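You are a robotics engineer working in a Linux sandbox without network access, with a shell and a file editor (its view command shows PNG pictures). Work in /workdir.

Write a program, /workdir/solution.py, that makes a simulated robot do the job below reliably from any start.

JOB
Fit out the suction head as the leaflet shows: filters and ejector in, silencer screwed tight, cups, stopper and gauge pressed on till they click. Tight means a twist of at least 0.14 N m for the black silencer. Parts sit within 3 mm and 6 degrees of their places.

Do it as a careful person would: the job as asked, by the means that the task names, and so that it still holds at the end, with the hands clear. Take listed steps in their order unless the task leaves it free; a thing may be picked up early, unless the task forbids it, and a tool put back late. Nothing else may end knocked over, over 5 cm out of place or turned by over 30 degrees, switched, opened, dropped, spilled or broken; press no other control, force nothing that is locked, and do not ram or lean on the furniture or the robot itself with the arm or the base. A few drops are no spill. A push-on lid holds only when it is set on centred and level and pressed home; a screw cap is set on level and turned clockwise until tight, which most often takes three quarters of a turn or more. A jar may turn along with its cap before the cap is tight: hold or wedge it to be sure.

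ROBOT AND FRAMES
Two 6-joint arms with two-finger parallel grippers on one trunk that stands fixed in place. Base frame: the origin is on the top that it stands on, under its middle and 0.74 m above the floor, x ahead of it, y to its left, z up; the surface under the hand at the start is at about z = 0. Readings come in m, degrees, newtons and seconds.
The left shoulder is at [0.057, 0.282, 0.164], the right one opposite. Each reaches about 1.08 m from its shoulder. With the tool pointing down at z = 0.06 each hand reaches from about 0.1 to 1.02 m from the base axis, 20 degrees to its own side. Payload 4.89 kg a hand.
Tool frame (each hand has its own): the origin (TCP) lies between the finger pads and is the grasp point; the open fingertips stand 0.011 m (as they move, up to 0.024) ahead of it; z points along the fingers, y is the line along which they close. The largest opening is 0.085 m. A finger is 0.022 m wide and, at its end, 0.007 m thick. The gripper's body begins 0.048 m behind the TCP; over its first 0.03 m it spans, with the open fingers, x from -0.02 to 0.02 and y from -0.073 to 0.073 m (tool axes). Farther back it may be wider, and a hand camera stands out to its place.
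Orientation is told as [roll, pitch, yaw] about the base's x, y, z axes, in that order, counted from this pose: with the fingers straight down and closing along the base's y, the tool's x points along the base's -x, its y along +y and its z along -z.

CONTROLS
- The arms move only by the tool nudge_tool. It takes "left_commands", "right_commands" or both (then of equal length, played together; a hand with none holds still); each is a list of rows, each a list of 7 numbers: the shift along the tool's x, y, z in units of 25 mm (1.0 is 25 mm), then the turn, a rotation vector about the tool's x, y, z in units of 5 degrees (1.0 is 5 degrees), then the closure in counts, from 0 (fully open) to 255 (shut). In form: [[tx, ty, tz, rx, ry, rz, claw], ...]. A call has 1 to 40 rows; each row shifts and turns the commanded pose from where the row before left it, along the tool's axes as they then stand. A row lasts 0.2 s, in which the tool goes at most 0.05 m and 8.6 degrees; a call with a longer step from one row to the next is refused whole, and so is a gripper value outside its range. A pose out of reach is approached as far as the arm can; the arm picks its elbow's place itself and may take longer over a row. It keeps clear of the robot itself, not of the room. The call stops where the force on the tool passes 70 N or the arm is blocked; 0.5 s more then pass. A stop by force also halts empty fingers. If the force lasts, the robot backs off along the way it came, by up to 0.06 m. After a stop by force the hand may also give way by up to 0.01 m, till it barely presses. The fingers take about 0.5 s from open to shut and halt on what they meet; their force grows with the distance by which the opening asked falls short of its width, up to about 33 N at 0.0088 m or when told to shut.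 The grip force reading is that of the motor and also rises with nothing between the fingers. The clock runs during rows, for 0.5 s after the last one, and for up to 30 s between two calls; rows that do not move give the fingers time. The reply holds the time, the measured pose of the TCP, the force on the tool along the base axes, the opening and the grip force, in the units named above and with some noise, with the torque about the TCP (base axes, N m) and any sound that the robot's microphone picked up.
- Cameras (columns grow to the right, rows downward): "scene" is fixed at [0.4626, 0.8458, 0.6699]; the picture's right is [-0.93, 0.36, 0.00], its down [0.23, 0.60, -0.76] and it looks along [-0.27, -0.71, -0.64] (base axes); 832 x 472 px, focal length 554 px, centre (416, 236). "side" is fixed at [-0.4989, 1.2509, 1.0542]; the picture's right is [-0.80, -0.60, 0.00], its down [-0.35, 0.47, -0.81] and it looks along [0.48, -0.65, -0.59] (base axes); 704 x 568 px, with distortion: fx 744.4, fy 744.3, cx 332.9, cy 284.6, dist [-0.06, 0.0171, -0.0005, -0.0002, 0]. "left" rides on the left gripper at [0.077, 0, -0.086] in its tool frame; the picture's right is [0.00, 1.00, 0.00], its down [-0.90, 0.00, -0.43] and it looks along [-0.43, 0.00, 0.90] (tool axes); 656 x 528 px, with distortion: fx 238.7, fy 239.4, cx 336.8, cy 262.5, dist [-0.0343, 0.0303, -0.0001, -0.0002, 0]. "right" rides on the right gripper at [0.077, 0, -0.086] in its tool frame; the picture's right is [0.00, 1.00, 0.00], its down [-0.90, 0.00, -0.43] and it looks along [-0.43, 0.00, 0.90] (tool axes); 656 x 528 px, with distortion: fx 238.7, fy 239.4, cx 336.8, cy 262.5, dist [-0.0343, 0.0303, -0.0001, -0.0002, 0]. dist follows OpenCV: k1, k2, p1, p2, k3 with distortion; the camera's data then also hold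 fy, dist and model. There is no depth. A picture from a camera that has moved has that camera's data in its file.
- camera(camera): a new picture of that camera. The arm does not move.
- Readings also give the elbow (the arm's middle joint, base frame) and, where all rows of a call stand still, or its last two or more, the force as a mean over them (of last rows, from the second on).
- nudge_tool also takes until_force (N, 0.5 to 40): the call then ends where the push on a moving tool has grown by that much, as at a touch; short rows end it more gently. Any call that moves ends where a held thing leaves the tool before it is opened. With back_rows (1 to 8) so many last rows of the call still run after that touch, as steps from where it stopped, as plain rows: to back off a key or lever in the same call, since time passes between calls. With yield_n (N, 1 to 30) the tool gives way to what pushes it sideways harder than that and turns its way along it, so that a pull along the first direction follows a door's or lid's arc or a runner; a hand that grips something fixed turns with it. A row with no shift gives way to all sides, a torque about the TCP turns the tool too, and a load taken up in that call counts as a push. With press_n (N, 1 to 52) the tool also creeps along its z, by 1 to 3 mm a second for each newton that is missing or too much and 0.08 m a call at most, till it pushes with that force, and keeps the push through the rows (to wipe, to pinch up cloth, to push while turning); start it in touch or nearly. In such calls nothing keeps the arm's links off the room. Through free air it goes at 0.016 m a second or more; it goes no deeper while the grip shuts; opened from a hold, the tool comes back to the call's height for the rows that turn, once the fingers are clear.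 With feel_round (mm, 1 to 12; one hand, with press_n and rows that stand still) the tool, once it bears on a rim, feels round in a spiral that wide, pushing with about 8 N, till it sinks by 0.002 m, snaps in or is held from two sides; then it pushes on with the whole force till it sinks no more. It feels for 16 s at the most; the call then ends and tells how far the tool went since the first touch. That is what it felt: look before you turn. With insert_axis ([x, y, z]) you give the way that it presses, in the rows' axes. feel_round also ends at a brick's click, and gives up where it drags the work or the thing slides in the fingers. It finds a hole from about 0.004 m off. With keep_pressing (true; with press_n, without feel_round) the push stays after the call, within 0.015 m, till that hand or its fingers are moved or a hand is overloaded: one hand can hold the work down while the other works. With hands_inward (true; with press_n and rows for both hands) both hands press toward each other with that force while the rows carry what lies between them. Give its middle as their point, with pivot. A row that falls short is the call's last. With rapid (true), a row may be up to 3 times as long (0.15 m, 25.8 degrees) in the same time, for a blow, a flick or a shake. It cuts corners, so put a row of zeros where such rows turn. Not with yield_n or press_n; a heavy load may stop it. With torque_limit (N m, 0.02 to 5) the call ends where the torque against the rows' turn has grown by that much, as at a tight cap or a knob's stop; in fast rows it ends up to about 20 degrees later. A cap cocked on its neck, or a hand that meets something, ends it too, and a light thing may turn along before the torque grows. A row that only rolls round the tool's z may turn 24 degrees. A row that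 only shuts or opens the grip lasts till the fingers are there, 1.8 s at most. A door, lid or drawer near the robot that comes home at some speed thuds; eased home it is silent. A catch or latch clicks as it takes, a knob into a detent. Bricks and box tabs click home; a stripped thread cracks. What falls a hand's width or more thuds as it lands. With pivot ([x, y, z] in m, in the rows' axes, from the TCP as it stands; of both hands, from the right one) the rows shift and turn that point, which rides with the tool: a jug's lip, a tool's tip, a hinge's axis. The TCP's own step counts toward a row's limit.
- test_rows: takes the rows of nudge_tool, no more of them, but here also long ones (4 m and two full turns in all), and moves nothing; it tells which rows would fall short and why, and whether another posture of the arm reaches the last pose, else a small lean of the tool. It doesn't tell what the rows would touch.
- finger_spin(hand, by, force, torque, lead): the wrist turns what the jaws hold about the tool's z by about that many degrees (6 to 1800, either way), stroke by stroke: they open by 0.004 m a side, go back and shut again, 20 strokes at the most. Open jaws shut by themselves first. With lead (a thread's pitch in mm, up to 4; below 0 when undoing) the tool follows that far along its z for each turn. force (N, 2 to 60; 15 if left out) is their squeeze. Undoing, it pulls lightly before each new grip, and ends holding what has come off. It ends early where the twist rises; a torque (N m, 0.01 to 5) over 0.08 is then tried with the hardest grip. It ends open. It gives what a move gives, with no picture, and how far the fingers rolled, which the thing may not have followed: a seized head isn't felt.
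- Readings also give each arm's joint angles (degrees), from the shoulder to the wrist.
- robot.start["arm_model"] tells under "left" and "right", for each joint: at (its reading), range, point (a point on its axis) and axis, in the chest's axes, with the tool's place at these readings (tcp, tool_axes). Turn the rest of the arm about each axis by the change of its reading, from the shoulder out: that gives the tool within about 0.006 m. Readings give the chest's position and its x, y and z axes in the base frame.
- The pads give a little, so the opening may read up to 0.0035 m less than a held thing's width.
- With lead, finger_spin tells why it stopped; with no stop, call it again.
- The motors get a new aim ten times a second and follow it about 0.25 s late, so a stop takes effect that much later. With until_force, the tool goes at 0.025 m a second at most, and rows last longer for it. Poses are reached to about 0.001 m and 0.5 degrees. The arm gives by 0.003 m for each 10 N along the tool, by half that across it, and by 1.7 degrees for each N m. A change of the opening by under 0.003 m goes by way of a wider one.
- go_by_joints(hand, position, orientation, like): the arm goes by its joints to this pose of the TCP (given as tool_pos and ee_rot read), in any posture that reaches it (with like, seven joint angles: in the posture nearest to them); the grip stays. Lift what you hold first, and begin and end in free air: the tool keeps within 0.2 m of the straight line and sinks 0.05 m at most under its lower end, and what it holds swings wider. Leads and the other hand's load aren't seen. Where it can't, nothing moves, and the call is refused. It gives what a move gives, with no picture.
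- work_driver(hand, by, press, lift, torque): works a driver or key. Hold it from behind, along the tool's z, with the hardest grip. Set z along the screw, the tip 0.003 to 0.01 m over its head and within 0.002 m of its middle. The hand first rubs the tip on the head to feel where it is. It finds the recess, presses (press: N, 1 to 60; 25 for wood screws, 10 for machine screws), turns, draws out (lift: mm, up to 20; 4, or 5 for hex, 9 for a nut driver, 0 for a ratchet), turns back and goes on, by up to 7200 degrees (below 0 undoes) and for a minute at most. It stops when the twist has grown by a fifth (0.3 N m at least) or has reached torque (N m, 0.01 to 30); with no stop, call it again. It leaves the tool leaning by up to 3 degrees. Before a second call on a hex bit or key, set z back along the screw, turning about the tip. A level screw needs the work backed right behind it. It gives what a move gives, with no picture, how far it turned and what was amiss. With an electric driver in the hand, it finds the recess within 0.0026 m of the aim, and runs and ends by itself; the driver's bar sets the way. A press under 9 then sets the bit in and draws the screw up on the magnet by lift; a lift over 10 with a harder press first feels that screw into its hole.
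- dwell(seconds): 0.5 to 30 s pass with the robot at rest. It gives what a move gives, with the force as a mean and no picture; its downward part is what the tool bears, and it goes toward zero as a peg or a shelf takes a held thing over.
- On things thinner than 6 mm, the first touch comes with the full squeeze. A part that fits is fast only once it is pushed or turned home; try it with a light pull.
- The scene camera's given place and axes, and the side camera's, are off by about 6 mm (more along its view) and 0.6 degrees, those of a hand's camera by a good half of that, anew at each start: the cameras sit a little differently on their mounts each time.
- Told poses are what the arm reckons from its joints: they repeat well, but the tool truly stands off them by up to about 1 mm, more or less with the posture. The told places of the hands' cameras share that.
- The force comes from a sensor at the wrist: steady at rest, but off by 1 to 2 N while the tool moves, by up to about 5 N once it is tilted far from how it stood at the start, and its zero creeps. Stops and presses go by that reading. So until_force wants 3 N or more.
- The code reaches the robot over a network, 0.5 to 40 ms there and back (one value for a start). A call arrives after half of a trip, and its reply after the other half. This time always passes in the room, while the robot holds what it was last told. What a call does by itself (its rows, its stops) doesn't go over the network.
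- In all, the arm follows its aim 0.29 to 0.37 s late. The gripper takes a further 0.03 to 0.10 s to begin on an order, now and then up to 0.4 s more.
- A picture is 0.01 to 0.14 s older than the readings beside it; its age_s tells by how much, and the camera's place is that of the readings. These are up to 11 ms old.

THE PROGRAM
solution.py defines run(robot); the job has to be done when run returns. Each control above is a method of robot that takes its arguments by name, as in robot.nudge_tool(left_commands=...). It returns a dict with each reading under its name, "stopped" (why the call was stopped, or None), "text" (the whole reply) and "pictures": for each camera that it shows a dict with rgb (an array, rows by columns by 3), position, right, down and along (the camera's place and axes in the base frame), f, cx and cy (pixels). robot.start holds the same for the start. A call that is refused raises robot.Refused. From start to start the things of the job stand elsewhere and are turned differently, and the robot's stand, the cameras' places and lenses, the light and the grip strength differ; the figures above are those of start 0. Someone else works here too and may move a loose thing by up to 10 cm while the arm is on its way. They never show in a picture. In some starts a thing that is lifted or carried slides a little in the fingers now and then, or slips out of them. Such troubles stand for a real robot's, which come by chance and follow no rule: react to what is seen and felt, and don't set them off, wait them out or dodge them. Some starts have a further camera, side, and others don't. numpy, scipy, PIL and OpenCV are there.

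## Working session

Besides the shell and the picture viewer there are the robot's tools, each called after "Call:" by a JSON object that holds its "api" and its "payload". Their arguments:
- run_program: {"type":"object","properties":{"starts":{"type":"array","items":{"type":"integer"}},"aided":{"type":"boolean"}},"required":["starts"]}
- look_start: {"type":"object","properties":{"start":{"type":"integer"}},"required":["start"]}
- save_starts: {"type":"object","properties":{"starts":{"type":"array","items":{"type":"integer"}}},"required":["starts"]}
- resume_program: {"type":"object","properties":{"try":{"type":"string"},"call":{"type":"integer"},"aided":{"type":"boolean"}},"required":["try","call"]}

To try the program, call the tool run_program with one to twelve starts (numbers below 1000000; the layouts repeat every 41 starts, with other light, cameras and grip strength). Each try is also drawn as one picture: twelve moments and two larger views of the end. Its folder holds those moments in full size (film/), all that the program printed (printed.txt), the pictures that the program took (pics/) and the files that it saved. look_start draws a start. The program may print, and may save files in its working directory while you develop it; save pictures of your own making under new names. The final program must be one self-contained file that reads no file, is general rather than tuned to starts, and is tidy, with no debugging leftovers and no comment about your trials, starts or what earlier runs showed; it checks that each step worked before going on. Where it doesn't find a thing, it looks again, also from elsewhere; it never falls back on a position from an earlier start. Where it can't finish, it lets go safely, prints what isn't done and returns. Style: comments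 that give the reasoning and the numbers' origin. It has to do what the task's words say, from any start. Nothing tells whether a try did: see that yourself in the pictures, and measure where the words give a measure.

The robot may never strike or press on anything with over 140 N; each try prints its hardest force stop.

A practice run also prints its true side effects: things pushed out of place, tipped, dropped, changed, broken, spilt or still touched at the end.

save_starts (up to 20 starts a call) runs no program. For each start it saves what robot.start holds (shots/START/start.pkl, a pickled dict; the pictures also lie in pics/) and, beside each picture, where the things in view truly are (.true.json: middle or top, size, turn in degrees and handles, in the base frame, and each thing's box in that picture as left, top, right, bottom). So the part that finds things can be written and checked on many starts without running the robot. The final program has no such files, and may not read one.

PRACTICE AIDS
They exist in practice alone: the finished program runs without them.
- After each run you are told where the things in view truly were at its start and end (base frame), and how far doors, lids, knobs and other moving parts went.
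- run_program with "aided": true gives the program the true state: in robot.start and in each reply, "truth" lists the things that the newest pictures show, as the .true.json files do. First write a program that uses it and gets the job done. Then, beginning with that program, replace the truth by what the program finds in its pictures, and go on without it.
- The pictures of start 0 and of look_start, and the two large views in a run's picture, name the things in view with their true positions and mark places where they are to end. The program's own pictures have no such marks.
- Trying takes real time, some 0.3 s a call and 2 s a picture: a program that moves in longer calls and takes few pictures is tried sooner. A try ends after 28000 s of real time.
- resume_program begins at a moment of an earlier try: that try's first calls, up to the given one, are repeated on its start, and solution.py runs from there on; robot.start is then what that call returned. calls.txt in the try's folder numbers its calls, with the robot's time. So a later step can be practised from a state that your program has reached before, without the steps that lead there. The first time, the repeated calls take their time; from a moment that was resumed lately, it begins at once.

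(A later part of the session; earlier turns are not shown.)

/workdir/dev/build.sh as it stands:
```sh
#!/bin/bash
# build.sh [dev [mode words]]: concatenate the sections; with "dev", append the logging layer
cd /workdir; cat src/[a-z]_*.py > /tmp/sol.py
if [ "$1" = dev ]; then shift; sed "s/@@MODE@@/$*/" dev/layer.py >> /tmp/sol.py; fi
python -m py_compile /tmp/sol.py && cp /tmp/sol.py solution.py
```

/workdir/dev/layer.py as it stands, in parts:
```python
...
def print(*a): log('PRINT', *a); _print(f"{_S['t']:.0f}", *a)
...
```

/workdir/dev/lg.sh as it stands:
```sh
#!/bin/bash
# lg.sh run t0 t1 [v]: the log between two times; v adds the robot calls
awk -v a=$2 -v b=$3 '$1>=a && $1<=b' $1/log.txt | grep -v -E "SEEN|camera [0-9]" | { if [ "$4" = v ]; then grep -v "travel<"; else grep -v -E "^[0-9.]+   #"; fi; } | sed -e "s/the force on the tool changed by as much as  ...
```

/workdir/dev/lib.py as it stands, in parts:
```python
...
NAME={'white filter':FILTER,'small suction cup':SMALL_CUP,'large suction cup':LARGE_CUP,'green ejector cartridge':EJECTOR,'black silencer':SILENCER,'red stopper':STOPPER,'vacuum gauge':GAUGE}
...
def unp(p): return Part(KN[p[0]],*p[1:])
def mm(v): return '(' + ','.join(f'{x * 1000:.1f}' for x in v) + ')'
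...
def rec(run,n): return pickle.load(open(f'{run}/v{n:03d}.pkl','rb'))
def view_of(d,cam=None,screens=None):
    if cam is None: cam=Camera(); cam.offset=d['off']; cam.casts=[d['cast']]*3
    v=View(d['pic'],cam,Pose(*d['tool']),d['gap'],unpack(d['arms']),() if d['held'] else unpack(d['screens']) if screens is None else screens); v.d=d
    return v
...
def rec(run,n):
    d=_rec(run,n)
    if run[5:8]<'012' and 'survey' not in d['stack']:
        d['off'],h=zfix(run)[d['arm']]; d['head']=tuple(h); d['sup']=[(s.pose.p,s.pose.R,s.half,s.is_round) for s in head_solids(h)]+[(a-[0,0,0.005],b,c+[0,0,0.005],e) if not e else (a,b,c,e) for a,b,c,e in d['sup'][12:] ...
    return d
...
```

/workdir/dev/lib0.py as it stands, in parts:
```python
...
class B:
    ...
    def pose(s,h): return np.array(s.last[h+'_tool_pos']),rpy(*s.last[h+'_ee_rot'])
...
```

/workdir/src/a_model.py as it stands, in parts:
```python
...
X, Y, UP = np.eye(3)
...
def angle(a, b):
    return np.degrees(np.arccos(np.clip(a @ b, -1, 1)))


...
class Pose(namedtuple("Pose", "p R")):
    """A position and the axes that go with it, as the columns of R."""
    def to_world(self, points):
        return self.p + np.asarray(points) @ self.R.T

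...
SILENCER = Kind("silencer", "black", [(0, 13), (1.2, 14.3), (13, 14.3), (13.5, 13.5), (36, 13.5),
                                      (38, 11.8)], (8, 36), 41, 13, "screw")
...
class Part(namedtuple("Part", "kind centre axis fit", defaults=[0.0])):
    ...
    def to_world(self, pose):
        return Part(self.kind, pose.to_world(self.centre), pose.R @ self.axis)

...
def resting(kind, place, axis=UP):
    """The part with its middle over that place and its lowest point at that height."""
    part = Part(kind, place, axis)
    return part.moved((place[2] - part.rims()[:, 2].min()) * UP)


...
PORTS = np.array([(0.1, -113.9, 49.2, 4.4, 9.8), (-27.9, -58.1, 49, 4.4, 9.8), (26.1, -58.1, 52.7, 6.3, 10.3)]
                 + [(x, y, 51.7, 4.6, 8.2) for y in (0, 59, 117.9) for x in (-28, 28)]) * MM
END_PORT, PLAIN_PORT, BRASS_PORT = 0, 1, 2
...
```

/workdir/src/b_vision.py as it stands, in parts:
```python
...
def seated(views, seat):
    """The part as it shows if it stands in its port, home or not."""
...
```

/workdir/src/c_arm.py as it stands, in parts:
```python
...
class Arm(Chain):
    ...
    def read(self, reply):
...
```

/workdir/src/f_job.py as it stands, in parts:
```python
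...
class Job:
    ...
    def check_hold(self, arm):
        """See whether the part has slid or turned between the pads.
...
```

```bash
cd /workdir; export OMP_NUM_THREADS=1; (python3 dev/t_plan.py runs/017_start11 runs/017_start14 runs/017_start29 runs/016_start3 > /tmp/o1.txt & python3 dev/t_rand.py 3 25 runs/017_start11 runs/016_start17 > /tmp/o2.txt; wait); cat /tmp/o1.txt /tmp/o2.txt; cat dev/t_survey.py
```

```text
017_start11 5s filte [ 380 -169] T80 0s r free gauge c0.5 lean0 play14 tilt0
017_start14 3s eject [ 416 -198] T90 0s r free eject c1.7 lean-90 play14 tilt0
017_start29 5s eject [ 416 -359] T90 1s r turn eject c3.2 lean90 play14 tilt0 via T90
016_start3 6s eject [ 455 -180] T90 2s r turn eject c3.2 lean-90 play14 tilt0 via T90
Counter({'fit': 24, 'free': 15, 'turn': 9, 'shove': 2}) 1.475684404373169
exec(open('dev/lib.py').read())
for run in sys.argv[2:]:
    S,V,T=survey_views(run); t0=time.time(); hy=S['head'][0]
    sup=unpack(rec(run,len(V))['sup']) if run[5:8]<'012' else unpack(S['sup'])
    parts=[unp(p) for p in S['loose']] if sys.argv[1]=='saved' else find_parts(V,KINDS,sup,(0.02,hy[1]-0.64),hy[:2]+[0.43,0.64],[],0.5)
    print(run[5:],len(V),len(S['sup'])-12,len(S['screens']),round(time.time()-t0),report(parts,T,4,0.28))
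    if os.environ.get('H'): print('   hunches',[f"{p.kind.name[:3]}{p.fit:.2f}" for p in parts if p.fit<=0.25])
```

```bash
cd /workdir; export OMP_NUM_THREADS=1; (H=1 python3 dev/t_survey.py redo runs/017_start{11,13,14,16,18,29,7} > /tmp/o1.txt & H=1 python3 dev/t_survey.py redo runs/016_start{10,12,15,17,20,26,3} > /tmp/o2.txt; wait); cut -c1-420 /tmp/o1.txt /tmp/o2.txt | grep -v hunches; cat dev/t_hold4.py | head -40
```

```text
017_start11 28 22 4 28 16 ok mean [-0.4  0.6 -0.   0.7]; 
017_start13 28 22 4 20 16 ok mean [-0.9  0.3 -0.   0.7]; 
017_start14 28 22 4 32 15 ok mean [-0.8 -0.6 -0.   0.7]; MISSED filter [0.283, 0.0, 0.012] T0; FALSE eject [ 407 -195   18] f0.58; FALSE eject [ 406 -181   21] f0.58; FALSE gauge [605   8  16] f0.42; FALSE gauge [621  -9  16] f0.30; FALSE eject [ 401 -172   30] f0.29
017_start16 28 22 4 18 15 ok mean [-0.6 -1.2 -0.1  0.7]; filte -2,-1,0 f0.27 T0/0; FALSE silen [ 374 -357   35] f0.36; FALSE silen [ 405 -395   25] f0.25
017_start18 28 22 4 30 14 ok mean [-0.2  0.9  0.1  0.6]; MISSED filter [0.256, -0.149, 0.012] T0; silen -4,3,0 f0.60 T42/14; FALSE silen [319  84  58] f0.29
017_start29 28 22 4 20 15 ok mean [ 0.6 -0.3 -0.   0.7]; silen 1,-1,-7 f0.46 T92/15
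017_start7 28 22 4 26 14 ok mean [-0.2 -0.2 -0.   0.8]; filte 4,6,6 f0.53 T0/90; MISSED silencer [0.217, -0.333, 0.025] T0; FALSE silen [ 276 -357   34] f0.52; FALSE silen [ 267 -203   45] f0.45; FALSE gauge [ 229 -321   21] f0.27; FALSE silen [ 232 -316   50] f0.25
016_start10 28 22 4 16 16 ok mean [ 0.1  1.  -0.   0.7]; FALSE eject [ 477 -319   18] f0.44; FALSE filte [  11 -696    6] f0.30
016_start12 28 22 4 25 16 ok mean [-0.2  1.8  0.   0.7]; FALSE silen [ 291 -110   38] f0.55; FALSE silen [ 317 -168   28] f0.33
016_start15 28 22 4 22 14 ok mean [-1.1 -0.5 -0.3  0.7]; filte -2,0,3 f0.71 T80/105; eject -1,-0,0 f0.87 T180/0
016_start17 28 22 4 29 13 ok mean [0.2 0.9 0.  0.7]; filte -1,1,0 f0.16 T0/0; stopp -1,0,-7 f0.41 T0/180; gauge -1,3,1 f0.42 T0/12; FALSE silen [ 372 -252   28] f0.49; FALSE silen [ 412 -293   28] f0.34
016_start20 28 22 4 20 16 ok mean [-0.5 -1.  -0.   0.6]; FALSE silen [ 309 -429   29] f0.26
016_start26 28 22 4 18 16 ok mean [ 0.4 -0.3 -0.   0.7]; 
016_start3 28 22 4 22 16 ok mean [-0.5 -0.5  0.   0.7]; FALSE silen [ 321 -361   29] f0.36; FALSE silen [ 315 -214   33] f0.33
"the in-hand check on all saved hold pictures, also from a hold that is wrong by 4 mm"
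exec(open('dev/lib.py').read())
rng=np.random.default_rng(0)
def check(held,v,tool):
    k=held.kind; o=Outlines(k,[v],held.centre,12*MM)
    if len(o.grain)<10: return held,'none'
    best,bs,name=held,o.fit([held],0.4*MM,1,FINE,tool)[1][0],'kept'
    for nm,leans,tilt in (('slid',(0,),1),('turned',(0,-15,15),(10,1))):
        starts=[Part(k,held.centre+d,turn(tool.R[:,1],lean)@held.axis) for d in np.array([(0,0,0),(0,0,5),(4,0,0),(-4,0,0)])*MM@tool.R.T for lean in leans]
        P,s=o.fit(starts,np.array([1,0.3,float(os.environ.get('Z',1))])*MM,tilt,np.r_[COARSE[3:],FINE],tool); p=o.rated(P[s.argmax()])
        if p.fit>0.45 and s.max()>1.15*bs and (nm=='slid' or abs(p.axis@unit(p.centre-v.pose.p))<0.9): best,bs,name=p,s.max(),nm
    return best,name
R={}
for run in sys.argv[1:]:
  for n in range(20,400):
    if not os.path.exists(f'{run}/v{n:03d}.pkl'): break
    d=rec(run,n)
    if 'check_hold' in d['stack'] and unp(d['held']).kind.width>0.014:
        v=view_of(d); tool=v.tool; held=unp(d['held']).to_world(tool); k=held.kind; h=unp(d['held'])
        t=min([t for t in d['truth'] if NAME.get(t['name']) is k],key=lambda t:np.linalg.norm(t['centre']-held.centre))
        def lat(p):
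            e=p.centre-t['centre']; return np.linalg.norm(e-(e@held.axis)*held.axis)/MM
        out=[]; bad=False
        for sh in ((0,0,0),(0,0,-4),(4,0,0),(-4,0,0)):
            h0=held.moved(tool.R@sh*MM); p,name=check(h0,v,tool)
            q=p.to_local(tool); p=Part(k,q.centre*[1,0,1],unit(q.axis*[1,0,1])).to_world(tool)
            out.append(f"{name} {lat(h0):.1f}>{lat(p):.1f} {angle(p.axis,held.axis):.0f}d"); R.setdefault(sh,[]).append((lat(h0),lat(p),angle(p.axis,held.axis)))
            bad|=lat(p)>2.5 or angle(p.axis,held.axis)>4 or (not any(sh) and name!='kept')
        if bad: print(run[5:],n,k.name[:5],f"lean{np.degrees(np.arctan2(h.axis[0],-h.axis[2])):.0f}",' | '.join(out))
for sh,r in R.items(): r=np.array(r); print(sh,len(r),np.round(r.mean(0),2),np.round(np.percentile(r,95,axis=0),2))
```

```bash
cd /workdir; export OMP_NUM_THREADS=1; python3 dev/t_survey.py saved runs/017_start{11,13,14,16,18,29,7} runs/016_start{10,12,15,17,20,26,3} | cut -c1-330 | sed 's/ok mean \[[^]]*\]//'; diff src_017/a_model.py src/a_model.py; diff src_017/b_vision.py src/b_vision.py | head -60
```

```text
017_start11 28 22 4 0 16 ; FALSE silen [ 308 -264   54] f0.38; FALSE silen [333 225  20] f0.37
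017_start13 28 22 4 0 16 ; FALSE silen [258 346  19] f0.28
017_start14 28 22 4 0 15 ; MISSED filter [0.283, 0.0, 0.012] T0; FALSE eject [ 407 -195   18] f0.58; FALSE eject [ 406 -181   21] f0.58; FALSE eject [ 401 -172   30] f0.57; FALSE gauge [605   8  16] f0.42; FALSE gauge [621  -9  16] f0.30
017_start16 28 22 4 0 15 ; filte -2,-1,0 f0.27 T0/0; FALSE large [392 257  43] f0.48; FALSE filte [ 530 -309   23] f0.44
017_start18 28 22 4 0 14 ; MISSED filter [0.256, -0.149, 0.012] T0; silen -3,2,3 f0.54 T0/14
017_start29 28 22 4 0 15 ; silen 3,2,3 f0.47 T34/15
017_start7 28 22 4 0 14 ; filte 4,6,6 f0.53 T0/90; silen 11,9,-3 f0.44 T90/0; FALSE silen [ 256 -208   52] f0.43; FALSE silen [ 271 -371   25] f0.34; FALSE silen [ 242 -276   28] f0.29
016_start10 28 22 4 0 16 ; FALSE eject [ 477 -319   18] f0.44; FALSE filte [  11 -696    6] f0.30
016_start12 28 22 4 0 16 ; FALSE silen [ 291 -110   39] f0.49
016_start15 28 22 4 0 13 ; filte -2,0,3 f0.65 T80/105; eject -1,-0,0 f0.87 T180/0; silen -2,-2,3 f0.50 T0/14; FALSE gauge [418 -26  22] f0.53
016_start17 28 22 4 0 12 ; filte -1,1,0 f0.16 T0/0; filte -0,1,0 f0.26 T0/0; stopp -1,0,-7 f0.83 T0/180; gauge -1,7,-0 f0.31 T0/12; FALSE silen [ 367 -247   34] f0.67; FALSE silen [ 332 -277   52] f0.48; FALSE gauge [ 364 -258   51] f0.26
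016_start20 28 22 4 0 15 ; filte -0,-1,0 f0.25 T0/0
016_start26 28 22 4 0 16 ; 
016_start3 28 22 4 0 15 ; filte -1,0,0 f0.19 T0/0; FALSE silen [ 309 -264   54] f0.42
232c232
<                                       (38, 11.8)], (8, 36), 41, 13, "screw")
---
>                                       (38, 12.2)], (8, 36), 41, 13, "screw", smooth=[([(38, 12.2)], 0, 70)])
112a113,114
>             elif colour == "smooth":    # the silencer's top, which may shine; grain makes edges of 0.1
>                 value = ramp(-self.edges()[3], -0.3, -0.15) * plain
125c127
<         """Every colour edge to a part of a pixel, and its normal."""
---
>         """Every colour edge to a part of a pixel, its normal and strength, and the map of strengths."""
140c142,143
<             self.cache["edges"] = np.float32(pixels[peak] + shift[:, None] * normals[peak]), normals[peak]
---
>             self.cache["edges"] = (np.float32(pixels[peak] + shift[:, None] * normals[peak]), normals[peak],
>                                    here[peak], np.float16(strength))
146c149
<             pixels, normals = self.edges()
---
>             pixels, normals, strengths, _ = self.edges()
151a155,156
>             elif colour == "smooth":
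>                 border = (np.tile(strengths, 2) > 0.15) & (sample(self.paint(colour), pixels - 4 * normals) > 0.7)
421c426
<                 if colour == "black" and len(self.faces) > 1 and not inner.any():
---
>                 if colour == "black" and self.kind is GAUGE and not inner.any():
425d429
<                 length += (np.abs(misses) < 0.5).sum()
426a431,435
>                 if colour == "smooth":      # its rim may not show, but nothing may show inside it
>                     border_found *= np.mean(np.r_[1, sample(view.paint(colour), pixels[misses < -3])]) ** 3
>                     paint = np.ones(len(paint))
>                 else:
>                     length += (np.abs(misses) < 0.5).sum()
450c459
<     """How much the shading along an ejector breaks where its groove should be."""
---
>     """How much an ejector's shading breaks, and its outline draws in, where its groove should be."""
453c462,463
<         facing = unit(np.cross(part.axis, np.cross(view.pose.p - part.centre, part.axis)))
---
>         eye = view.pose.p - part.at(heights.mean())
>         facing = unit(np.cross(part.axis, np.cross(eye, part.axis)))
457a468,477
>         # The outline tells only from the side. Its 0.5 mm notch then counts like a clear shading.
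>         rays, sine = view.outline(part.kind.colour)[0], facing @ unit(eye)
>         normals = unit(np.cross(rays, part.axis))
>         radii, along = normals @ eye, np.abs(np.cross(normals, rays) @ eye) / sine
>         for side in (-1, 1) if sine > 0.7 else ():
>             dents = part.kind.width / 2 - side * radii
>             notch, flanks = (dents[(np.abs(dents) < 1.5 * MM) & (along > a * MM) & (along < b * MM)]
>                              for a, b in ((0, 1.1), (2.5, 5)))
>             if len(notch) and len(flanks):
>                 total += 0.04 * np.clip((np.median(notch) - np.median(flanks)) / MM, 0, 0.5)
504a525
>     part = part._replace(fit=part.fit * borne([part])[0])
```

```bash
cd /workdir; export OMP_NUM_THREADS=1; cat > /tmp/d.py <<'E'
exec(open('dev/lib.py').read())
for run in sorted(glob.glob('runs/01[367]_*')):
    last=None
    for n in range(20,400):
        if not os.path.exists(f'{run}/v{n:03d}.pkl'): break
        d=rec(run,n); st=d['stack']
        if 'check_hold' in st and d['held'][0]=='silencer':
            v=view_of(d); class_=type('A',(),{})(); arm=class_; arm.held=unp(d['held']); arm.pose=v.tool; was=arm.held
            job=type('J',(),{'picture':lambda s,a:v})(); Job.check_hold(job,arm)
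            t=[t for t in d['truth'] if NAME.get(t['name']) is SILENCER][0]
            print(run[5:],n,'HOLD','kept' if arm.held is was else 'TAKEN',mm(was.to_world(v.tool).centre-t['centre']),mm(arm.held.to_world(v.tool).centre-t['centre']),f'{angle(arm.held.axis,-UP):.0f}')
        ts=[t for t in d['truth'] or [] if NAME.get(t['name']) is SILENCER]
        if ts and abs(ts[0]['centre'][2]-0.06)<0.002 and not d['held'] and (st[-2]=='fit_one' or 'confirm' in st or 'review' in st or 'fit_one' in st[-3:]) and d['head']:
            seat=resting(SILENCER,Pose(*d['head']).to_world([*PORTS[BRASS_PORT,:2],SILENCER.seat])); v=view_of(d)
            if np.linalg.norm(v.pose.p-seat.centre)<0.22:
                s=seated([v],seat); print(run[5:],n,'rev' if 'review' in st else '   ',f'f{s.fit:.2f}',mm(s.centre-seat.centre),f'{angle(s.axis,UP):.0f}',end=' | ')
    print()
E
python3 /tmp/d.py 2>&1 | sed 's/0[0-9][0-9]_start[0-9]* //2g'
```

```text
013_start12 95 HOLD kept (0.3,0.4,-0.7) (0.3,0.4,-0.7) 0
013_start12 96     f0.99 (-0.4,-0.5,1.4) 0 | 100     f1.00 (-0.2,-0.4,0.3) 2 | 

013_start17 213 HOLD TAKEN (0.1,1.3,0.4) (0.1,4.1,2.7) 26
013_start17 216 HOLD kept (-0.5,-1.2,-0.3) (-0.5,-1.2,-0.3) 0
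013_start17 217     f0.99 (0.1,-0.3,0.6) 1 | 

013_start4 166 HOLD kept (1.0,1.2,0.4) (1.0,1.2,0.4) 0
013_start4 167     f0.98 (-0.2,-0.3,1.0) 1 | 171     f1.00 (-0.2,-0.2,0.6) 1 | 223     f0.99 (-0.4,-0.5,0.5) 1 | 224 rev f0.98 (-1.0,-0.2,11.2) 3 | 225 rev f1.00 (-0.5,0.0,0.8) 1 | 
013_start8 101 HOLD kept (1.8,0.6,-0.7) (1.8,0.6,-0.7) 0
013_start8 102     f1.00 (0.2,-0.2,0.8) 1 | 106     f1.00 (0.1,-0.3,0.1) 1 | 110     f0.93 (0.3,0.0,-0.1) 1 | 111 rev f0.97 (-1.0,-0.8,10.1) 3 | 112 rev f0.99 (0.1,-0.4,-0.0) 1 | 
013_start9 192 HOLD kept (-0.6,-1.0,-0.4) (-0.6,-1.0,-0.4) 90
013_start9 195 HOLD kept (-0.0,-1.3,1.0) (-0.0,-1.3,1.0) 45
013_start9 198 HOLD kept (1.8,1.7,-0.4) (1.8,1.7,-0.4) 0
013_start9 199     f0.99 (-0.1,-0.2,0.1) 0 | 203     f1.00 (-0.1,-0.2,0.5) 1 | 207     f1.00 (-0.0,0.0,-0.4) 1 | 208 rev f0.97 (-1.2,-1.2,9.3) 3 | 209 rev f1.00 (0.6,-0.3,-0.7) 1 | 
016_start10 98 HOLD kept (-0.3,0.5,0.5) (-0.3,0.5,0.5) 15
016_start10 101 HOLD kept (-0.4,-0.4,0.0) (-0.4,-0.4,0.0) 0
016_start10 102     f0.99 (0.3,0.0,0.9) 0 | 106     f1.00 (-0.1,-0.2,0.1) 1 | 110     f1.00 (-0.1,-0.0,-0.1) 2 | 111 rev f0.95 (-1.2,-0.9,9.8) 3 | 112 rev f0.99 (0.2,-0.0,-0.3) 1 | 
016_start12 93 HOLD kept (-0.0,0.1,-0.3) (-0.0,0.1,-0.3) 0
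016_start12 94     f0.99 (-0.3,-0.4,1.3) 0 | 98     f1.00 (-0.1,-0.3,0.1) 2 | 106     f0.92 (0.2,-0.2,0.3) 1 | 107 rev f0.96 (-1.6,-1.3,9.9) 3 | 108 rev f0.99 (-0.2,-0.2,0.1) 1 | 
016_start15 98 HOLD kept (-0.0,0.9,-0.7) (-0.0,0.9,-0.7) 0
016_start15 99     f0.99 (-1.7,-1.6,5.2) 4 | 103     f1.00 (0.2,-0.0,-0.8) 1 | 107     f1.00 (0.1,-0.1,-0.6) 1 | 108 rev f0.99 (-1.1,-1.0,9.6) 2 | 109 rev f1.00 (0.2,-0.2,-0.5) 1 | 
016_start17 193 HOLD kept (0.1,0.9,0.4) (0.1,0.9,0.4) 30
016_start17 196 HOLD kept (-0.7,-0.7,0.2) (-0.7,-0.7,0.2) 0
016_start17 197     f0.99 (-0.1,-0.3,1.4) 0 | 239     f0.96 (-0.1,-0.2,0.2) 1 | 243     f0.00 (0.0,0.0,0.2) 0 | 244 rev f0.96 (-1.3,-0.9,10.2) 3 | 245 rev f1.00 (0.2,-0.4,0.0) 1 | 
016_start20 139 HOLD kept (-1.1,-0.6,-0.2) (-1.1,-0.6,-0.2) 0
016_start20 140     f0.96 (-0.3,-0.1,1.3) 1 | 144     f0.92 (0.1,-0.1,-1.4) 0 | 148     f1.00 (0.0,-0.4,0.3) 2 | 149 rev f0.95 (-1.3,-1.2,10.8) 3 | 150 rev f0.97 (-0.4,-0.2,0.3) 1 | 
016_start26 89 HOLD kept (-0.2,-0.4,-0.0) (-0.2,-0.4,-0.0) 45
016_start26 92 HOLD kept (0.9,0.3,0.0) (0.9,0.3,0.0) 0
016_start26 93     f0.99 (-0.4,-0.2,0.9) 1 | 97     f0.87 (0.0,-0.4,0.6) 0 | 101     f0.95 (0.1,-0.3,-1.0) 0 | 102 rev f0.94 (-1.3,-0.7,9.9) 3 | 103 rev f0.99 (-0.3,-0.4,0.5) 1 | 
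016_start3 209 HOLD kept (-0.0,-0.5,0.2) (-0.0,-0.5,0.2) 0
016_start3 210     f0.98 (-0.3,-0.3,1.1) 1 | 214     f0.99 (-0.0,0.0,2.5) 0 | 218     f1.00 (-0.0,-0.2,0.2) 2 | 219 rev f0.96 (-0.9,-0.7,8.6) 2 | 220 rev f0.98 (-0.2,-0.1,0.4) 1 | 

017_start13 93 HOLD kept (-0.4,0.4,0.3) (-0.4,0.4,0.3) 0
017_start13 94     f0.98 (-0.3,0.2,1.4) 1 | 98     f0.99 (-0.4,0.0,0.6) 1 | 102     f1.00 (-0.4,-0.7,0.3) 1 | 103 rev f0.98 (-1.6,-1.0,10.8) 3 | 104 rev f1.00 (-0.6,-0.3,0.6) 1 | 

017_start16 93 HOLD kept (-0.4,-0.0,-0.4) (-0.4,-0.0,-0.4) 0
017_start16 94     f0.98 (-0.3,-0.4,1.5) 1 | 98     f0.95 (-0.1,-0.0,-0.7) 0 | 102     f1.00 (-0.3,-0.4,0.1) 2 | 103 rev f0.96 (-1.5,-1.0,10.4) 3 | 104 rev f0.98 (-0.6,-0.3,0.4) 1 | 
017_start18 110 HOLD kept (-0.0,0.6,0.4) (-0.0,0.6,0.4) 0
017_start18 111     f0.98 (0.3,-0.4,0.5) 0 | 115     f0.98 (-0.1,-0.6,-3.3) 2 | 119     f1.00 (0.1,-0.1,0.3) 1 | 120 rev f0.97 (-0.8,-0.9,8.7) 2 | 121 rev f0.99 (0.8,-0.2,-0.6) 1 | 
017_start29 144 HOLD kept (1.3,0.9,-1.6) (1.3,0.9,-1.6) 0
017_start29 145     f0.99 (-0.0,-0.3,0.8) 1 | 149     f1.00 (-0.5,0.1,0.3) 2 | 153     f1.00 (0.1,-0.1,-0.1) 1 | 154 rev f0.97 (-1.2,-0.6,9.4) 2 | 155 rev f1.00 (-0.1,-0.1,0.2) 1 | 
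017_start7 129 HOLD TAKEN (-1.5,1.0,-2.4) (1.3,0.3,-0.6) 9
017_start7 132 HOLD kept (-0.0,-0.0,-0.0) (-0.0,-0.0,-0.0) 0
017_start7 133     f0.99 (-0.5,-0.1,1.5) 1 | 137     f1.00 (-0.4,-0.3,-0.8) 0 | 141     f1.00 (-0.3,-0.5,0.6) 2 | 142 rev f0.95 (-1.2,-1.0,10.3) 3 | 143 rev f0.99 (-0.7,-0.2,0.5) 1 | 144 rev f0.98 (-0.1,0.5,0.8) 1 | 
```

```bash
cd /workdir; dev/build.sh dev; rm -rf src_018; cp -r src src_018; df -h /workdir | tail -1; du -sh runs
```

```text
/dev/vda        252G  9.6G   72G  12% /
7.9G	runs
```

Call:
{"api": "run_program", "payload": {"starts": [11,14,1,2,5,19,21], "aided": true}}

```text
start 11: the program ran to its end; ended at 902 s after 541 calls; force stops 0; side effects: none; picture: runs/018_start11/film.png
truly, at the start (base frame, m): white filter middle [0.217, -0.361, 0.012], turned -99.0 degrees; white filter middle [0.346, -0.007, 0.012], turned -41.0 degrees; white filter middle [0.38, -0.169, 0.006], turned 10.0 degrees; white filter middle [0.281, -0.25, 0.018], turned 142.0 degrees; white filter middle [0.41, -0.034, 0.012], turned 180.0 degrees; white filter middle [0.473, 0.007, 0.012], turned 116.0 degrees; green ejector cartridge middle [0.177, -0.365, 0.018], turned -28.0 degrees; large suction cup middle [0.104, 0.105, 0.017], turned 66.0 degrees; small suction cup middle [0.43, 0.132, 0.017], turned -178.0 degrees; large suction cup middle [0.324, 0.26, 0.023], turned 177.0 degrees; large suction cup middle [0.22, 0.014, 0.017], turned -46.0 degrees; small suction cup middle [0.465, 0.252, 0.017], turned -83.0 degrees; large suction cup middle [0.386, 0.07, 0.017], turned -88.0 degrees; black silencer middle [0.569, -0.241, 0.019], turned 1.0 degrees; red stopper middle [0.465, -0.069, 0.013], turned -41.0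 degrees; vacuum gauge middle [0.41, -0.163, 0.017], turned -70.0 degrees
truly, at the end (base frame, m): white filter middle [0.258, 0.114, 0.051], turned -54.0 degrees; white filter middle [0.257, 0.055, 0.051], turned 5.0 degrees; white filter middle [0.257, -0.003, 0.051], turned -108.0 degrees; white filter middle [0.313, -0.004, 0.051], turned 172.0 degrees; white filter middle [0.313, 0.055, 0.051], turned -163.0 degrees; white filter middle [0.313, 0.115, 0.051], turned 130.0 degrees; large suction cup middle [0.257, 0.114, 0.058], turned 96.0 degrees; small suction cup middle [0.257, 0.055, 0.058], turned 152.0 degrees; large suction cup middle [0.313, 0.114, 0.058], turned 147.0 degrees; large suction cup middle [0.313, -0.004, 0.058], turned -91.0 degrees; small suction cup middle [0.313, 0.055, 0.058], turned -128.0 degrees; large suction cup middle [0.257, -0.004, 0.058], turned -102.0 degrees; black silencer middle [0.311, -0.062, 0.06], turned 40.0 degrees; red stopper middle [0.257, -0.062, 0.051], turned -27.0 degrees; vacuum gauge middle [0.285, -0.118, 0.055], turned -53.0 degrees; cup board middle [0.328, 0.316, 0.007], turned -102.0 degrees
902 Done: all parts are fitted.

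start 14: the program ran to its end; ended at 1023 s after 601 calls; force stops 0; side effects: none; picture: runs/018_start14/film.png
truly, at the start (base frame, m): white filter middle [0.557, 0.014, 0.012], turned 56.0 degrees; white filter middle [0.356, -0.06, 0.018], turned 8.0 degrees; white filter middle [0.439, 0.102, 0.012], turned -29.0 degrees; white filter middle [0.283, 0.0, 0.012], turned 144.0 degrees; white filter middle [0.343, 0.099, 0.012], turned 153.0 degrees; white filter middle [0.47, 0.198, 0.012], turned 175.0 degrees; green ejector cartridge middle [0.417, -0.197, 0.005], turned 81.0 degrees; large suction cup middle [0.163, 0.527, 0.017], turned 121.0 degrees; small suction cup middle [0.219, 0.444, 0.017], turned 62.0 degrees; large suction cup middle [0.307, 0.411, 0.023], turned 70.0 degrees; large suction cup middle [0.456, 0.468, 0.017], turned 107.0 degrees; small suction cup middle [0.355, 0.297, 0.017], turned -105.0 degrees; large suction cup middle [0.421, 0.26, 0.017], turned -159.0 degrees; black silencer middle [0.409, 0.041, 0.019], turned 70.0 degrees; red stopper middle [0.418, -0.318, 0.013], turned 60.0 degrees; vacuum gauge middle [0.357, 0.164, 0.017], turned 79.0 degrees
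truly, at the end (base frame, m): white filter middle [0.313, 0.205, 0.051], turned 119.0 degrees; white filter middle [0.313, 0.146, 0.051], turned -7.0 degrees; white filter middle [0.257, 0.205, 0.051], turned 1.0 degrees; white filter middle [0.313, 0.264, 0.051], turned -127.0 degrees; white filter middle [0.257, 0.146, 0.051], turned 123.0 degrees; white filter middle [0.257, 0.264, 0.051], turned -170.0 degrees; green ejector cartridge middle [0.311, 0.087, 0.054], turned 56.0 degrees; large suction cup middle [0.313, 0.264, 0.058], turned -29.0 degrees; small suction cup middle [0.313, 0.205, 0.058], turned -19.0 degrees; large suction cup middle [0.313, 0.146, 0.058], turned -64.0 degrees; large suction cup middle [0.257, 0.264, 0.058], turned 107.0 degrees; small suction cup middle [0.257, 0.205, 0.058], turned -101.0 degrees; large suction cup middle [0.257, 0.146, 0.058], turned 171.0 degrees; black silencer middle [0.311, 0.088, 0.06], turned 77.0 degrees; red stopper middle [0.257, 0.088, 0.051], turned -179.0 degrees; vacuum gauge middle [0.285, 0.032, 0.055], turned 34.0 degrees
475 Setback: the left arm was stopped on its way.
1023 Done: all parts are fitted.

start 1: the program ran to its end; ended at 988 s after 609 calls; force stops 0; side effects: none; picture: runs/018_start1/film.png
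truly, at the start (base frame, m): white filter middle [0.426, -0.411, 0.012], turned -98.0 degrees; white filter middle [0.476, -0.357, 0.012], turned -56.0 degrees; white filter middle [0.479, -0.194, 0.012], turned 92.0 degrees; white filter middle [0.464, 0.132, 0.012], turned 2.0 degrees; white filter middle [0.46, -0.023, 0.012], turned -63.0 degrees; white filter middle [0.598, -0.206, 0.012], turned -159.0 degrees; green ejector cartridge middle [0.475, -0.272, 0.018], turned -112.0 degrees; large suction cup middle [0.416, 0.488, 0.017], turned -124.0 degrees; small suction cup middle [0.225, 0.305, 0.017], turned 32.0 degrees; large suction cup middle [0.216, 0.428, 0.017], turned 95.0 degrees; large suction cup middle [0.392, 0.089, 0.017], turned 49.0 degrees; small suction cup middle [0.272, 0.226, 0.012], turned 102.0 degrees; large suction cup middle [0.476, 0.366, 0.017], turned 102.0 degrees; black silencer middle [0.404, -0.081, 0.019], turned -85.0 degrees; red stopper middle [0.461, -0.138, 0.013], turned 65.0 degrees; vacuum gauge middle [0.232, -0.402, 0.017], turned 106.0 degrees
truly, at the end (base frame, m): white filter middle [0.256, 0.164, 0.051], turned 34.0 degrees; white filter middle [0.314, 0.105, 0.051], turned 19.0 degrees; white filter middle [0.257, 0.105, 0.051], turned -13.0 degrees; white filter middle [0.257, 0.046, 0.051], turned -49.0 degrees; green ejector cartridge middle [0.311, -0.012, 0.054], turned -66.0 degrees; large suction cup middle [0.313, 0.164, 0.058], turned -160.0 degrees; small suction cup middle [0.313, 0.105, 0.058], turned -174.0 degrees; large suction cup middle [0.313, 0.046, 0.058], turned 25.0 degrees; large suction cup middle [0.257, 0.046, 0.058], turned 33.0 degrees; small suction cup middle [0.257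, 0.105, 0.058], turned -56.0 degrees; large suction cup middle [0.257, 0.164, 0.058], turned 28.0 degrees; black silencer middle [0.311, -0.012, 0.06], turned -66.0 degrees; red stopper middle [0.257, -0.012, 0.051], turned 95.0 degrees; vacuum gauge middle [0.285, -0.068, 0.055], turned -29.0 degrees; cup board middle [0.368, 0.313, 0.007], turned -93.0 degrees; parts bin middle [0.595, -0.48, 0.063], turned -90.0 degrees
446 Setback: the left arm was stopped on its way.
564 Setback: the left arm was stopped on its way.
621 Setback: the left arm was stopped on its way.
988 Done: all parts are fitted.

start 2: the program ran to its end; ended at 832 s after 507 calls; force stops 0; side effects: none; picture: runs/018_start2/film.png
truly, at the start (base frame, m): white filter middle [0.376, -0.485, 0.012], turned -165.0 degrees; white filter middle [0.427, -0.1, 0.012], turned -46.0 degrees; white filter middle [0.463, -0.181, 0.012], turned -169.0 degrees; white filter middle [0.457, -0.145, 0.012], turned -155.0 degrees; white filter middle [0.462, -0.402, 0.012], turned -97.0 degrees; white filter middle [0.22, -0.291, 0.012], turned -155.0 degrees; green ejector cartridge middle [0.203, -0.217, 0.018], turned -21.0 degrees; large suction cup middle [0.414, -0.024, 0.017], turned 10.0 degrees; small suction cup middle [0.184, 0.257, 0.017], turned 22.0 degrees; large suction cup middle [0.519, 0.321, 0.017], turned 49.0 degrees; large suction cup middle [0.126, 0.313, 0.017], turned 107.0 degrees; small suction cup middle [0.519, 0.242, 0.017], turned 113.0 degrees; large suction cup middle [0.518, 0.134, 0.017], turned -120.0 degrees; black silencer middle [0.208, -0.341, 0.019], turned 134.0 degrees; red stopper middle [0.275, -0.463, 0.013], turned -5.0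 degrees; vacuum gauge middle [0.549, -0.401, 0.017], turned -135.0 degrees
truly, at the end (base frame, m): white filter middle [0.314, 0.064, 0.051], turned -67.0 degrees; white filter middle [0.257, -0.054, 0.051], turned -31.0 degrees; white filter middle [0.313, 0.005, 0.051], turned -102.0 degrees; white filter middle [0.257, 0.004, 0.051], turned -169.0 degrees; white filter middle [0.257, 0.064, 0.051], turned -22.0 degrees; white filter middle [0.313, -0.054, 0.051], turned -155.0 degrees; green ejector cartridge middle [0.311, -0.113, 0.054], turned 54.0 degrees; large suction cup middle [0.257, -0.054, 0.058], turned 10.0 degrees; small suction cup middle [0.257, 0.005, 0.058], turned -114.0 degrees; large suction cup middle [0.313, 0.064, 0.058], turned 19.0 degrees; large suction cup middle [0.257, 0.064, 0.058], turned -42.0 degrees; small suction cup middle [0.313, 0.005, 0.058], turned 78.0 degrees; large suction cup middle [0.313, -0.054, 0.058], turned -151.0 degrees; black silencer middle [0.311, -0.112, 0.06], turned -63.0 degrees; red stopper middle [0.257, -0.112, 0.051], turned 160.0 degrees; vacuum gauge middle [0.285, -0.168, 0.055], turned -135.0 degrees
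423 Setback: the small cup did not find its way in.
832 Done: all parts are fitted.

start 5: the program ran to its end; ended at 804 s after 467 calls; force stops 0; side effects: none; picture: runs/018_start5/film.png
truly, at the start (base frame, m): white filter middle [0.264, -0.416, 0.012], turned 81.0 degrees; white filter middle [0.58, -0.313, 0.012], turned -73.0 degrees; white filter middle [0.191, -0.175, 0.012], turned -61.0 degrees; white filter middle [0.42, -0.229, 0.018], turned -148.0 degrees; white filter middle [0.39, 0.017, 0.012], turned -8.0 degrees; white filter middle [0.33, -0.159, 0.018], turned -11.0 degrees; green ejector cartridge middle [0.136, -0.116, 0.018], turned -165.0 degrees; large suction cup middle [0.526, 0.365, 0.017], turned -120.0 degrees; small suction cup middle [0.389, 0.159, 0.017], turned -56.0 degrees; large suction cup middle [0.191, 0.09, 0.017], turned -128.0 degrees; large suction cup middle [0.17, 0.274, 0.017], turned -36.0 degrees; small suction cup middle [0.386, 0.085, 0.017], turned -32.0 degrees; large suction cup middle [0.396, 0.417, 0.023], turned -79.0 degrees; black silencer middle [0.49, -0.254, 0.019], turned -96.0 degrees; red stopper middle [0.305, -0.27, 0.019], turned 174.0 degrees; vacuum gauge middle [0.213, -0.314, 0.017], turned 161.0 degrees
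truly, at the end (base frame, m): white filter middle [0.313, 0.106, 0.051], turned 97.0 degrees; white filter middle [0.257, 0.164, 0.051], turned -15.0 degrees; white filter middle [0.313, 0.164, 0.051], turned -16.0 degrees; white filter middle [0.257, 0.105, 0.051], turned -43.0 degrees; white filter middle [0.257, 0.046, 0.051], turned -9.0 degrees; white filter middle [0.313, 0.045, 0.051], turned 49.0 degrees; green ejector cartridge middle [0.312, -0.012, 0.054], turned -164.0 degrees; large suction cup middle [0.313, 0.164, 0.058], turned -165.0 degrees; small suction cup middle [0.257, 0.105, 0.058], turned -70.0 degrees; large suction cup middle [0.257, 0.046, 0.058], turned -172.0 degrees; large suction cup middle [0.313, 0.046, 0.058], turned 159.0 degrees; small suction cup middle [0.313, 0.105, 0.058], turned -32.0 degrees; large suction cup middle [0.257, 0.164, 0.058], turned -138.0 degrees; black silencer middle [0.311, -0.012, 0.06], turned -44.0 degrees; red stopper middle [0.257, -0.012, 0.051], turned 145.0 degrees; vacuum gauge middle [0.285, -0.068, 0.055], turned -34.0 degrees
804 Done: all parts are fitted.

start 19: the program ran to its end; ended at 788 s after 480 calls; force stops 0; side effects: none; picture: runs/018_start19/film.png
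truly, at the start (base frame, m): white filter middle [0.332, -0.055, 0.012], turned -153.0 degrees; white filter middle [0.226, -0.134, 0.012], turned 109.0 degrees; white filter middle [0.418, 0.08, 0.012], turned 36.0 degrees; white filter middle [0.384, 0.21, 0.012], turned 0.0 degrees; white filter middle [0.469, 0.024, 0.012], turned -93.0 degrees; white filter middle [0.482, -0.029, 0.012], turned 14.0 degrees; green ejector cartridge middle [0.451, 0.061, 0.018], turned 84.0 degrees; large suction cup middle [0.56, 0.352, 0.017], turned 73.0 degrees; small suction cup middle [0.403, 0.291, 0.023], turned 45.0 degrees; large suction cup middle [0.196, 0.43, 0.017], turned -40.0 degrees; large suction cup middle [0.444, 0.151, 0.017], turned -146.0 degrees; small suction cup middle [0.362, 0.108, 0.017], turned -143.0 degrees; large suction cup middle [0.476, 0.491, 0.017], turned 140.0 degrees; black silencer middle [0.328, -0.317, 0.025], turned 54.0 degrees; red stopper middle [0.449, -0.246, 0.019], turned 75.0 degrees; vacuum gauge middle [0.298, -0.252, 0.023], turned -36.0 degrees
truly, at the end (base frame, m): white filter middle [0.257, 0.214, 0.051], turned -137.0 degrees; white filter middle [0.313, 0.214, 0.051], turned 138.0 degrees; white filter middle [0.257, 0.096, 0.051], turned 36.0 degrees; white filter middle [0.257, 0.155, 0.051], turned -14.0 degrees; white filter middle [0.313, 0.096, 0.051], turned -79.0 degrees; white filter middle [0.314, 0.155, 0.051], turned 14.0 degrees; green ejector cartridge middle [0.311, 0.038, 0.054], turned 69.0 degrees; large suction cup middle [0.257, 0.214, 0.058], turned -17.0 degrees; small suction cup middle [0.257, 0.155, 0.058], turned 45.0 degrees; large suction cup middle [0.313, 0.096, 0.058], turned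 139.0 degrees; large suction cup middle [0.257, 0.096, 0.058], turned -176.0 degrees; small suction cup middle [0.313, 0.155, 0.058], turned -158.0 degrees; large suction cup middle [0.313, 0.214, 0.058], turned 95.0 degrees; black silencer middle [0.311, 0.038, 0.06], turned 63.0 degrees; red stopper middle [0.257, 0.038, 0.051], turned 104.0 degrees; vacuum gauge middle [0.285, -0.018, 0.055], turned 24.0 degrees
788 Done: all parts are fitted.

start 21: the program ran to its end; ended at 724 s after 475 calls; force stops 0; side effects: none; picture: runs/018_start21/film.png
truly, at the start (base frame, m): white filter middle [0.47, -0.125, 0.012], turned -47.0 degrees; white filter middle [0.387, 0.034, 0.012], turned -4.0 degrees; white filter middle [0.427, -0.083, 0.012], turned -1.0 degrees; white filter middle [0.287, -0.295, 0.018], turned 77.0 degrees; white filter middle [0.478, -0.164, 0.012], turned -138.0 degrees; white filter middle [0.153, -0.113, 0.012], turned -173.0 degrees; green ejector cartridge middle [0.11, -0.074, 0.018], turned -144.0 degrees; large suction cup middle [0.457, 0.329, 0.017], turned -80.0 degrees; small suction cup middle [0.159, 0.212, 0.017], turned -28.0 degrees; large suction cup middle [0.468, 0.251, 0.017], turned 116.0 degrees; large suction cup middle [0.312, 0.508, 0.017], turned -110.0 degrees; small suction cup middle [0.306, 0.269, 0.023], turned -136.0 degrees; large suction cup middle [0.454, 0.155, 0.017], turned 64.0 degrees; black silencer middle [0.21, -0.27, 0.019], turned 178.0 degrees; red stopper middle [0.208, -0.2, 0.013], turned -178.0 degrees; vacuum gauge middle [0.444, 0.075, 0.017], turned 95.0 degrees
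truly, at the end (base frame, m): white filter middle [0.257, 0.164, 0.051], turned -1.0 degrees; white filter middle [0.314, 0.105, 0.051], turned -4.0 degrees; white filter middle [0.258, 0.046, 0.051], turned 14.0 degrees; white filter middle [0.257, 0.104, 0.051], turned 152.0 degrees; white filter middle [0.314, 0.164, 0.051], turned -93.0 degrees; white filter middle [0.313, 0.046, 0.051], turned -172.0 degrees; green ejector cartridge middle [0.311, -0.012, 0.054], turned -114.0 degrees; large suction cup middle [0.257, 0.164, 0.058], turned -111.0 degrees; small suction cup middle [0.313, 0.105, 0.058], turned -117.0 degrees; large suction cup middle [0.313, 0.046, 0.058], turned 71.0 degrees; large suction cup middle [0.313, 0.164, 0.058], turned -171.0 degrees; small suction cup middle [0.257, 0.105, 0.058], turned 163.0 degrees; large suction cup middle [0.257, 0.046, 0.058], turned 34.0 degrees; black silencer middle [0.311, -0.012, 0.06], turned -89.0 degrees; red stopper middle [0.257, -0.012, 0.051], turned -134.0 degrees; vacuum gauge middle [0.285, -0.068, 0.055], turned 95.0 degrees
724 Done: all parts are fitted.
```

```bash
cd /workdir; diff -rq src src_018; for r in 14 1 2; do echo == $r; grep -B1 "PRINT Setback" runs/018_start$r/log.txt | cut -c1-260; done; W=200 dev/lg.sh runs/018_start2 385 470 v
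```

```text
== 14
475.1   #324 travel<go<bring<persist l n18  (279.3,389.5,127.3) [1.3, -25.4, 97.5] F [-0.1, 0.5, 0.3] gap0.0 stopped in row 7 (left hand): the held thing left the tool; the commanded pose is now the measured one  
475.1 PRINT Setback: the left arm was stopped on its way.
== 1
445.7   #306 travel<go<bring<persist l n20  (277.2,228.2,139.1) [0.8, -8.3, 48.2] F [-0.1, 0.4, -0.3] gap0.0 stopped in row 10 (left hand): the held thing left the tool; the commanded pose is now the measured one  
445.7 PRINT Setback: the left arm was stopped on its way.
--
564.0   #384 travel<go<bring<persist l n27  (280.1,374.6,122.4) [5.4, -19.4, 98.8] F [0.0, 0.3, -1.9] gap0.0 stopped in row 7 (left hand): the held thing left the tool; the commanded pose is now the measured one  
564.0 PRINT Setback: the left arm was stopped on its way.
--
620.9   #423 travel<go<bring<persist l n18  (340.7,479.9,140.3) [0.3, -4.7, 0.1] F [-0.5, 0.3, 0.5] gap0.0 stopped in row 18 (left hand): the held thing left the tool; the commanded pose is now the measured one {'heard': 'thud'} 
620.9 PRINT Setback: the left arm was stopped on its way.
== 2
423.2   #283 insert<fit_one<do_steps l n5 {'press_n': 12, 'feel_round': 6} (316.2,11.4,116.6) [-0.1, 0.0, -45.0] F [-1.6, -0.8, 9.2] gap25.8  {'the left tool went since the first touch': [0.0013, 0.0074, -0.0001]} 
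423.2 PRINT Setback: the small cup did not find its way in.
386.5 HOLD small cup kept f0.38 was err(-1.7,-3.9,12.7) trueT13 T0 seen err(-5.9,2.2,9.7) T12 gap25.8
388.2   #280 slide<insert l n4  (315.0,3.7,116.3) [-0.4, -0.2, -44.8] F [-1.5, 0.2, 18.4] gap25.8   
389.3   #281 feel<insert<do_steps l n21 {'until_force': 4} (315.0,4.0,116.7) [-0.4, -0.3, -44.9] F [0.0, -1.0, 3.2] gap25.8 row3 TOUCH
406.3   #282 insert<do_steps l n5 {'press_n': 12, 'feel_round': 4} (314.9,3.9,116.6) [0.1, -0.3, -46.1] F [1.1, -1.2, 8.5] gap25.8  {'the left tool went since the first touch': [-0.0001, 0.0, 0.0]} 
423.2   #283 insert<do_steps l n5 {'press_n': 12, 'feel_round': 6} (316.2,11.4,116.6) [-0.1, 0.0, -45.0] F [-1.6, -0.8, 9.2] gap25.8  {'the left tool went since the first touch': [0.0013, 0.0074, -0.0
423.2 PRINT Setback: the small cup did not find its way in.
425.0   #284 feel<recover<do_steps l n6 {'until_force': 20} (316.5,11.6,136.3) [0.1, 0.1, -45.0] F [0.4, -0.6, -0.1] gap25.8   
426.8 HOLD small cup TAKEN f0.53 was err(-0.2,-3.7,12.5) trueT14 T0 seen err(-5.4,3.2,10.2) T11 gap25.8
428.8   #288 slide<set_down<put_aside<recover l n6  (426.4,55.9,67.8) [-0.4, 3.2, -29.9] F [-0.1, -0.9, -0.2] gap25.8   
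430.6   #289 feel<set_down<put_aside<recover l n6 {'until_force': 3} (427.0,56.3,53.6) [-0.2, 3.2, -29.9] F [1.1, -0.3, 0.4] gap25.8 row6 TOUCH
431.6   #290 set_fingers<let_go<set_down<put_aside<recover l n1  (426.9,56.3,53.5) [-0.2, 3.2, -29.9] F [0.3, -0.5, 0.0] gap32.3   
433.7   #291 slide<let_go<set_down<put_aside l n7  (426.8,56.5,142.1) [-0.2, 3.2, -29.9] F [0.6, -0.9, 0.1] gap32.3   
433.7 CAND small cup (420.0,60.0,16.8) T0 h0 f1.00
436.9 INSP small cup (427.1,64.8,16.8) T0 h0 f0.83 err(1.1,-0.2,-0.2) trueT0
436.9 PLAN left fit cost0.5 lean0 hold(0.0,0.0,22.7) play14 tilt0 goal 6
446.8   #300 feel<descend<grip l n12 {'until_force': 5} (427.5,64.4,39.5) [0.2, 0.4, -29.8] F [0.1, -1.0, -0.1] gap40.7   
447.8   #301 set_fingers<grip<do_steps l n1  (427.5,64.4,39.5) [0.2, 0.4, -29.8] F [-0.1, -0.7, -0.1] gap25.8   
449.9   #302 slide<do_steps l n7  (426.7,65.6,139.4) [-0.3, -0.2, -30.3] F [0.0, -1.3, -0.6] gap25.8   
451.6 HOLD small cup kept f0.90 was err(0.7,-0.2,0.2) trueT0 T0 seen err(2.0,-1.3,-2.3) T4 gap25.8
453.2   #306 slide<insert l n4  (314.2,3.9,110.2) [0.2, 0.5, -44.8] F [-0.3, -0.2, -0.4] gap25.8   
457.3   #307 feel<insert<do_steps l n18 {'until_force': 4} (314.4,3.5,80.7) [0.1, 0.3, -45.2] F [-0.5, -3.2, -2.1] gap25.8 row18 TOUCH
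458.4   #308 set_fingers<let_go<fasten<insert l n1  (314.3,3.6,81.4) [0.1, 0.2, -45.2] F [-0.3, -0.6, 0.3] gap32.7   
460.0   #309 slide<let_go<fasten<insert l n5  (314.1,4.1,140.0) [0.1, 0.2, -45.2] F [-0.2, -0.8, -0.3] gap32.7   
460.0 SITS True 6 1 small cup (314.0,4.5,57.9) T1 h119 f0.88 vs seat (0.1,-0.1,0.1) seat err(0.9,-0.4,-0.2) trueT0
460.0 CAND large cup (415.8,-23.2,16.8) T0 h0 f0.55
463.8 INSP large cup (415.2,-24.1,16.8) T0 h0 f0.84 err(1.2,-0.1,-0.2) trueT0
463.8 PLAN left fit cost0.6 lean0 hold(0.0,0.0,22.0) play14 tilt0 goal 3
```

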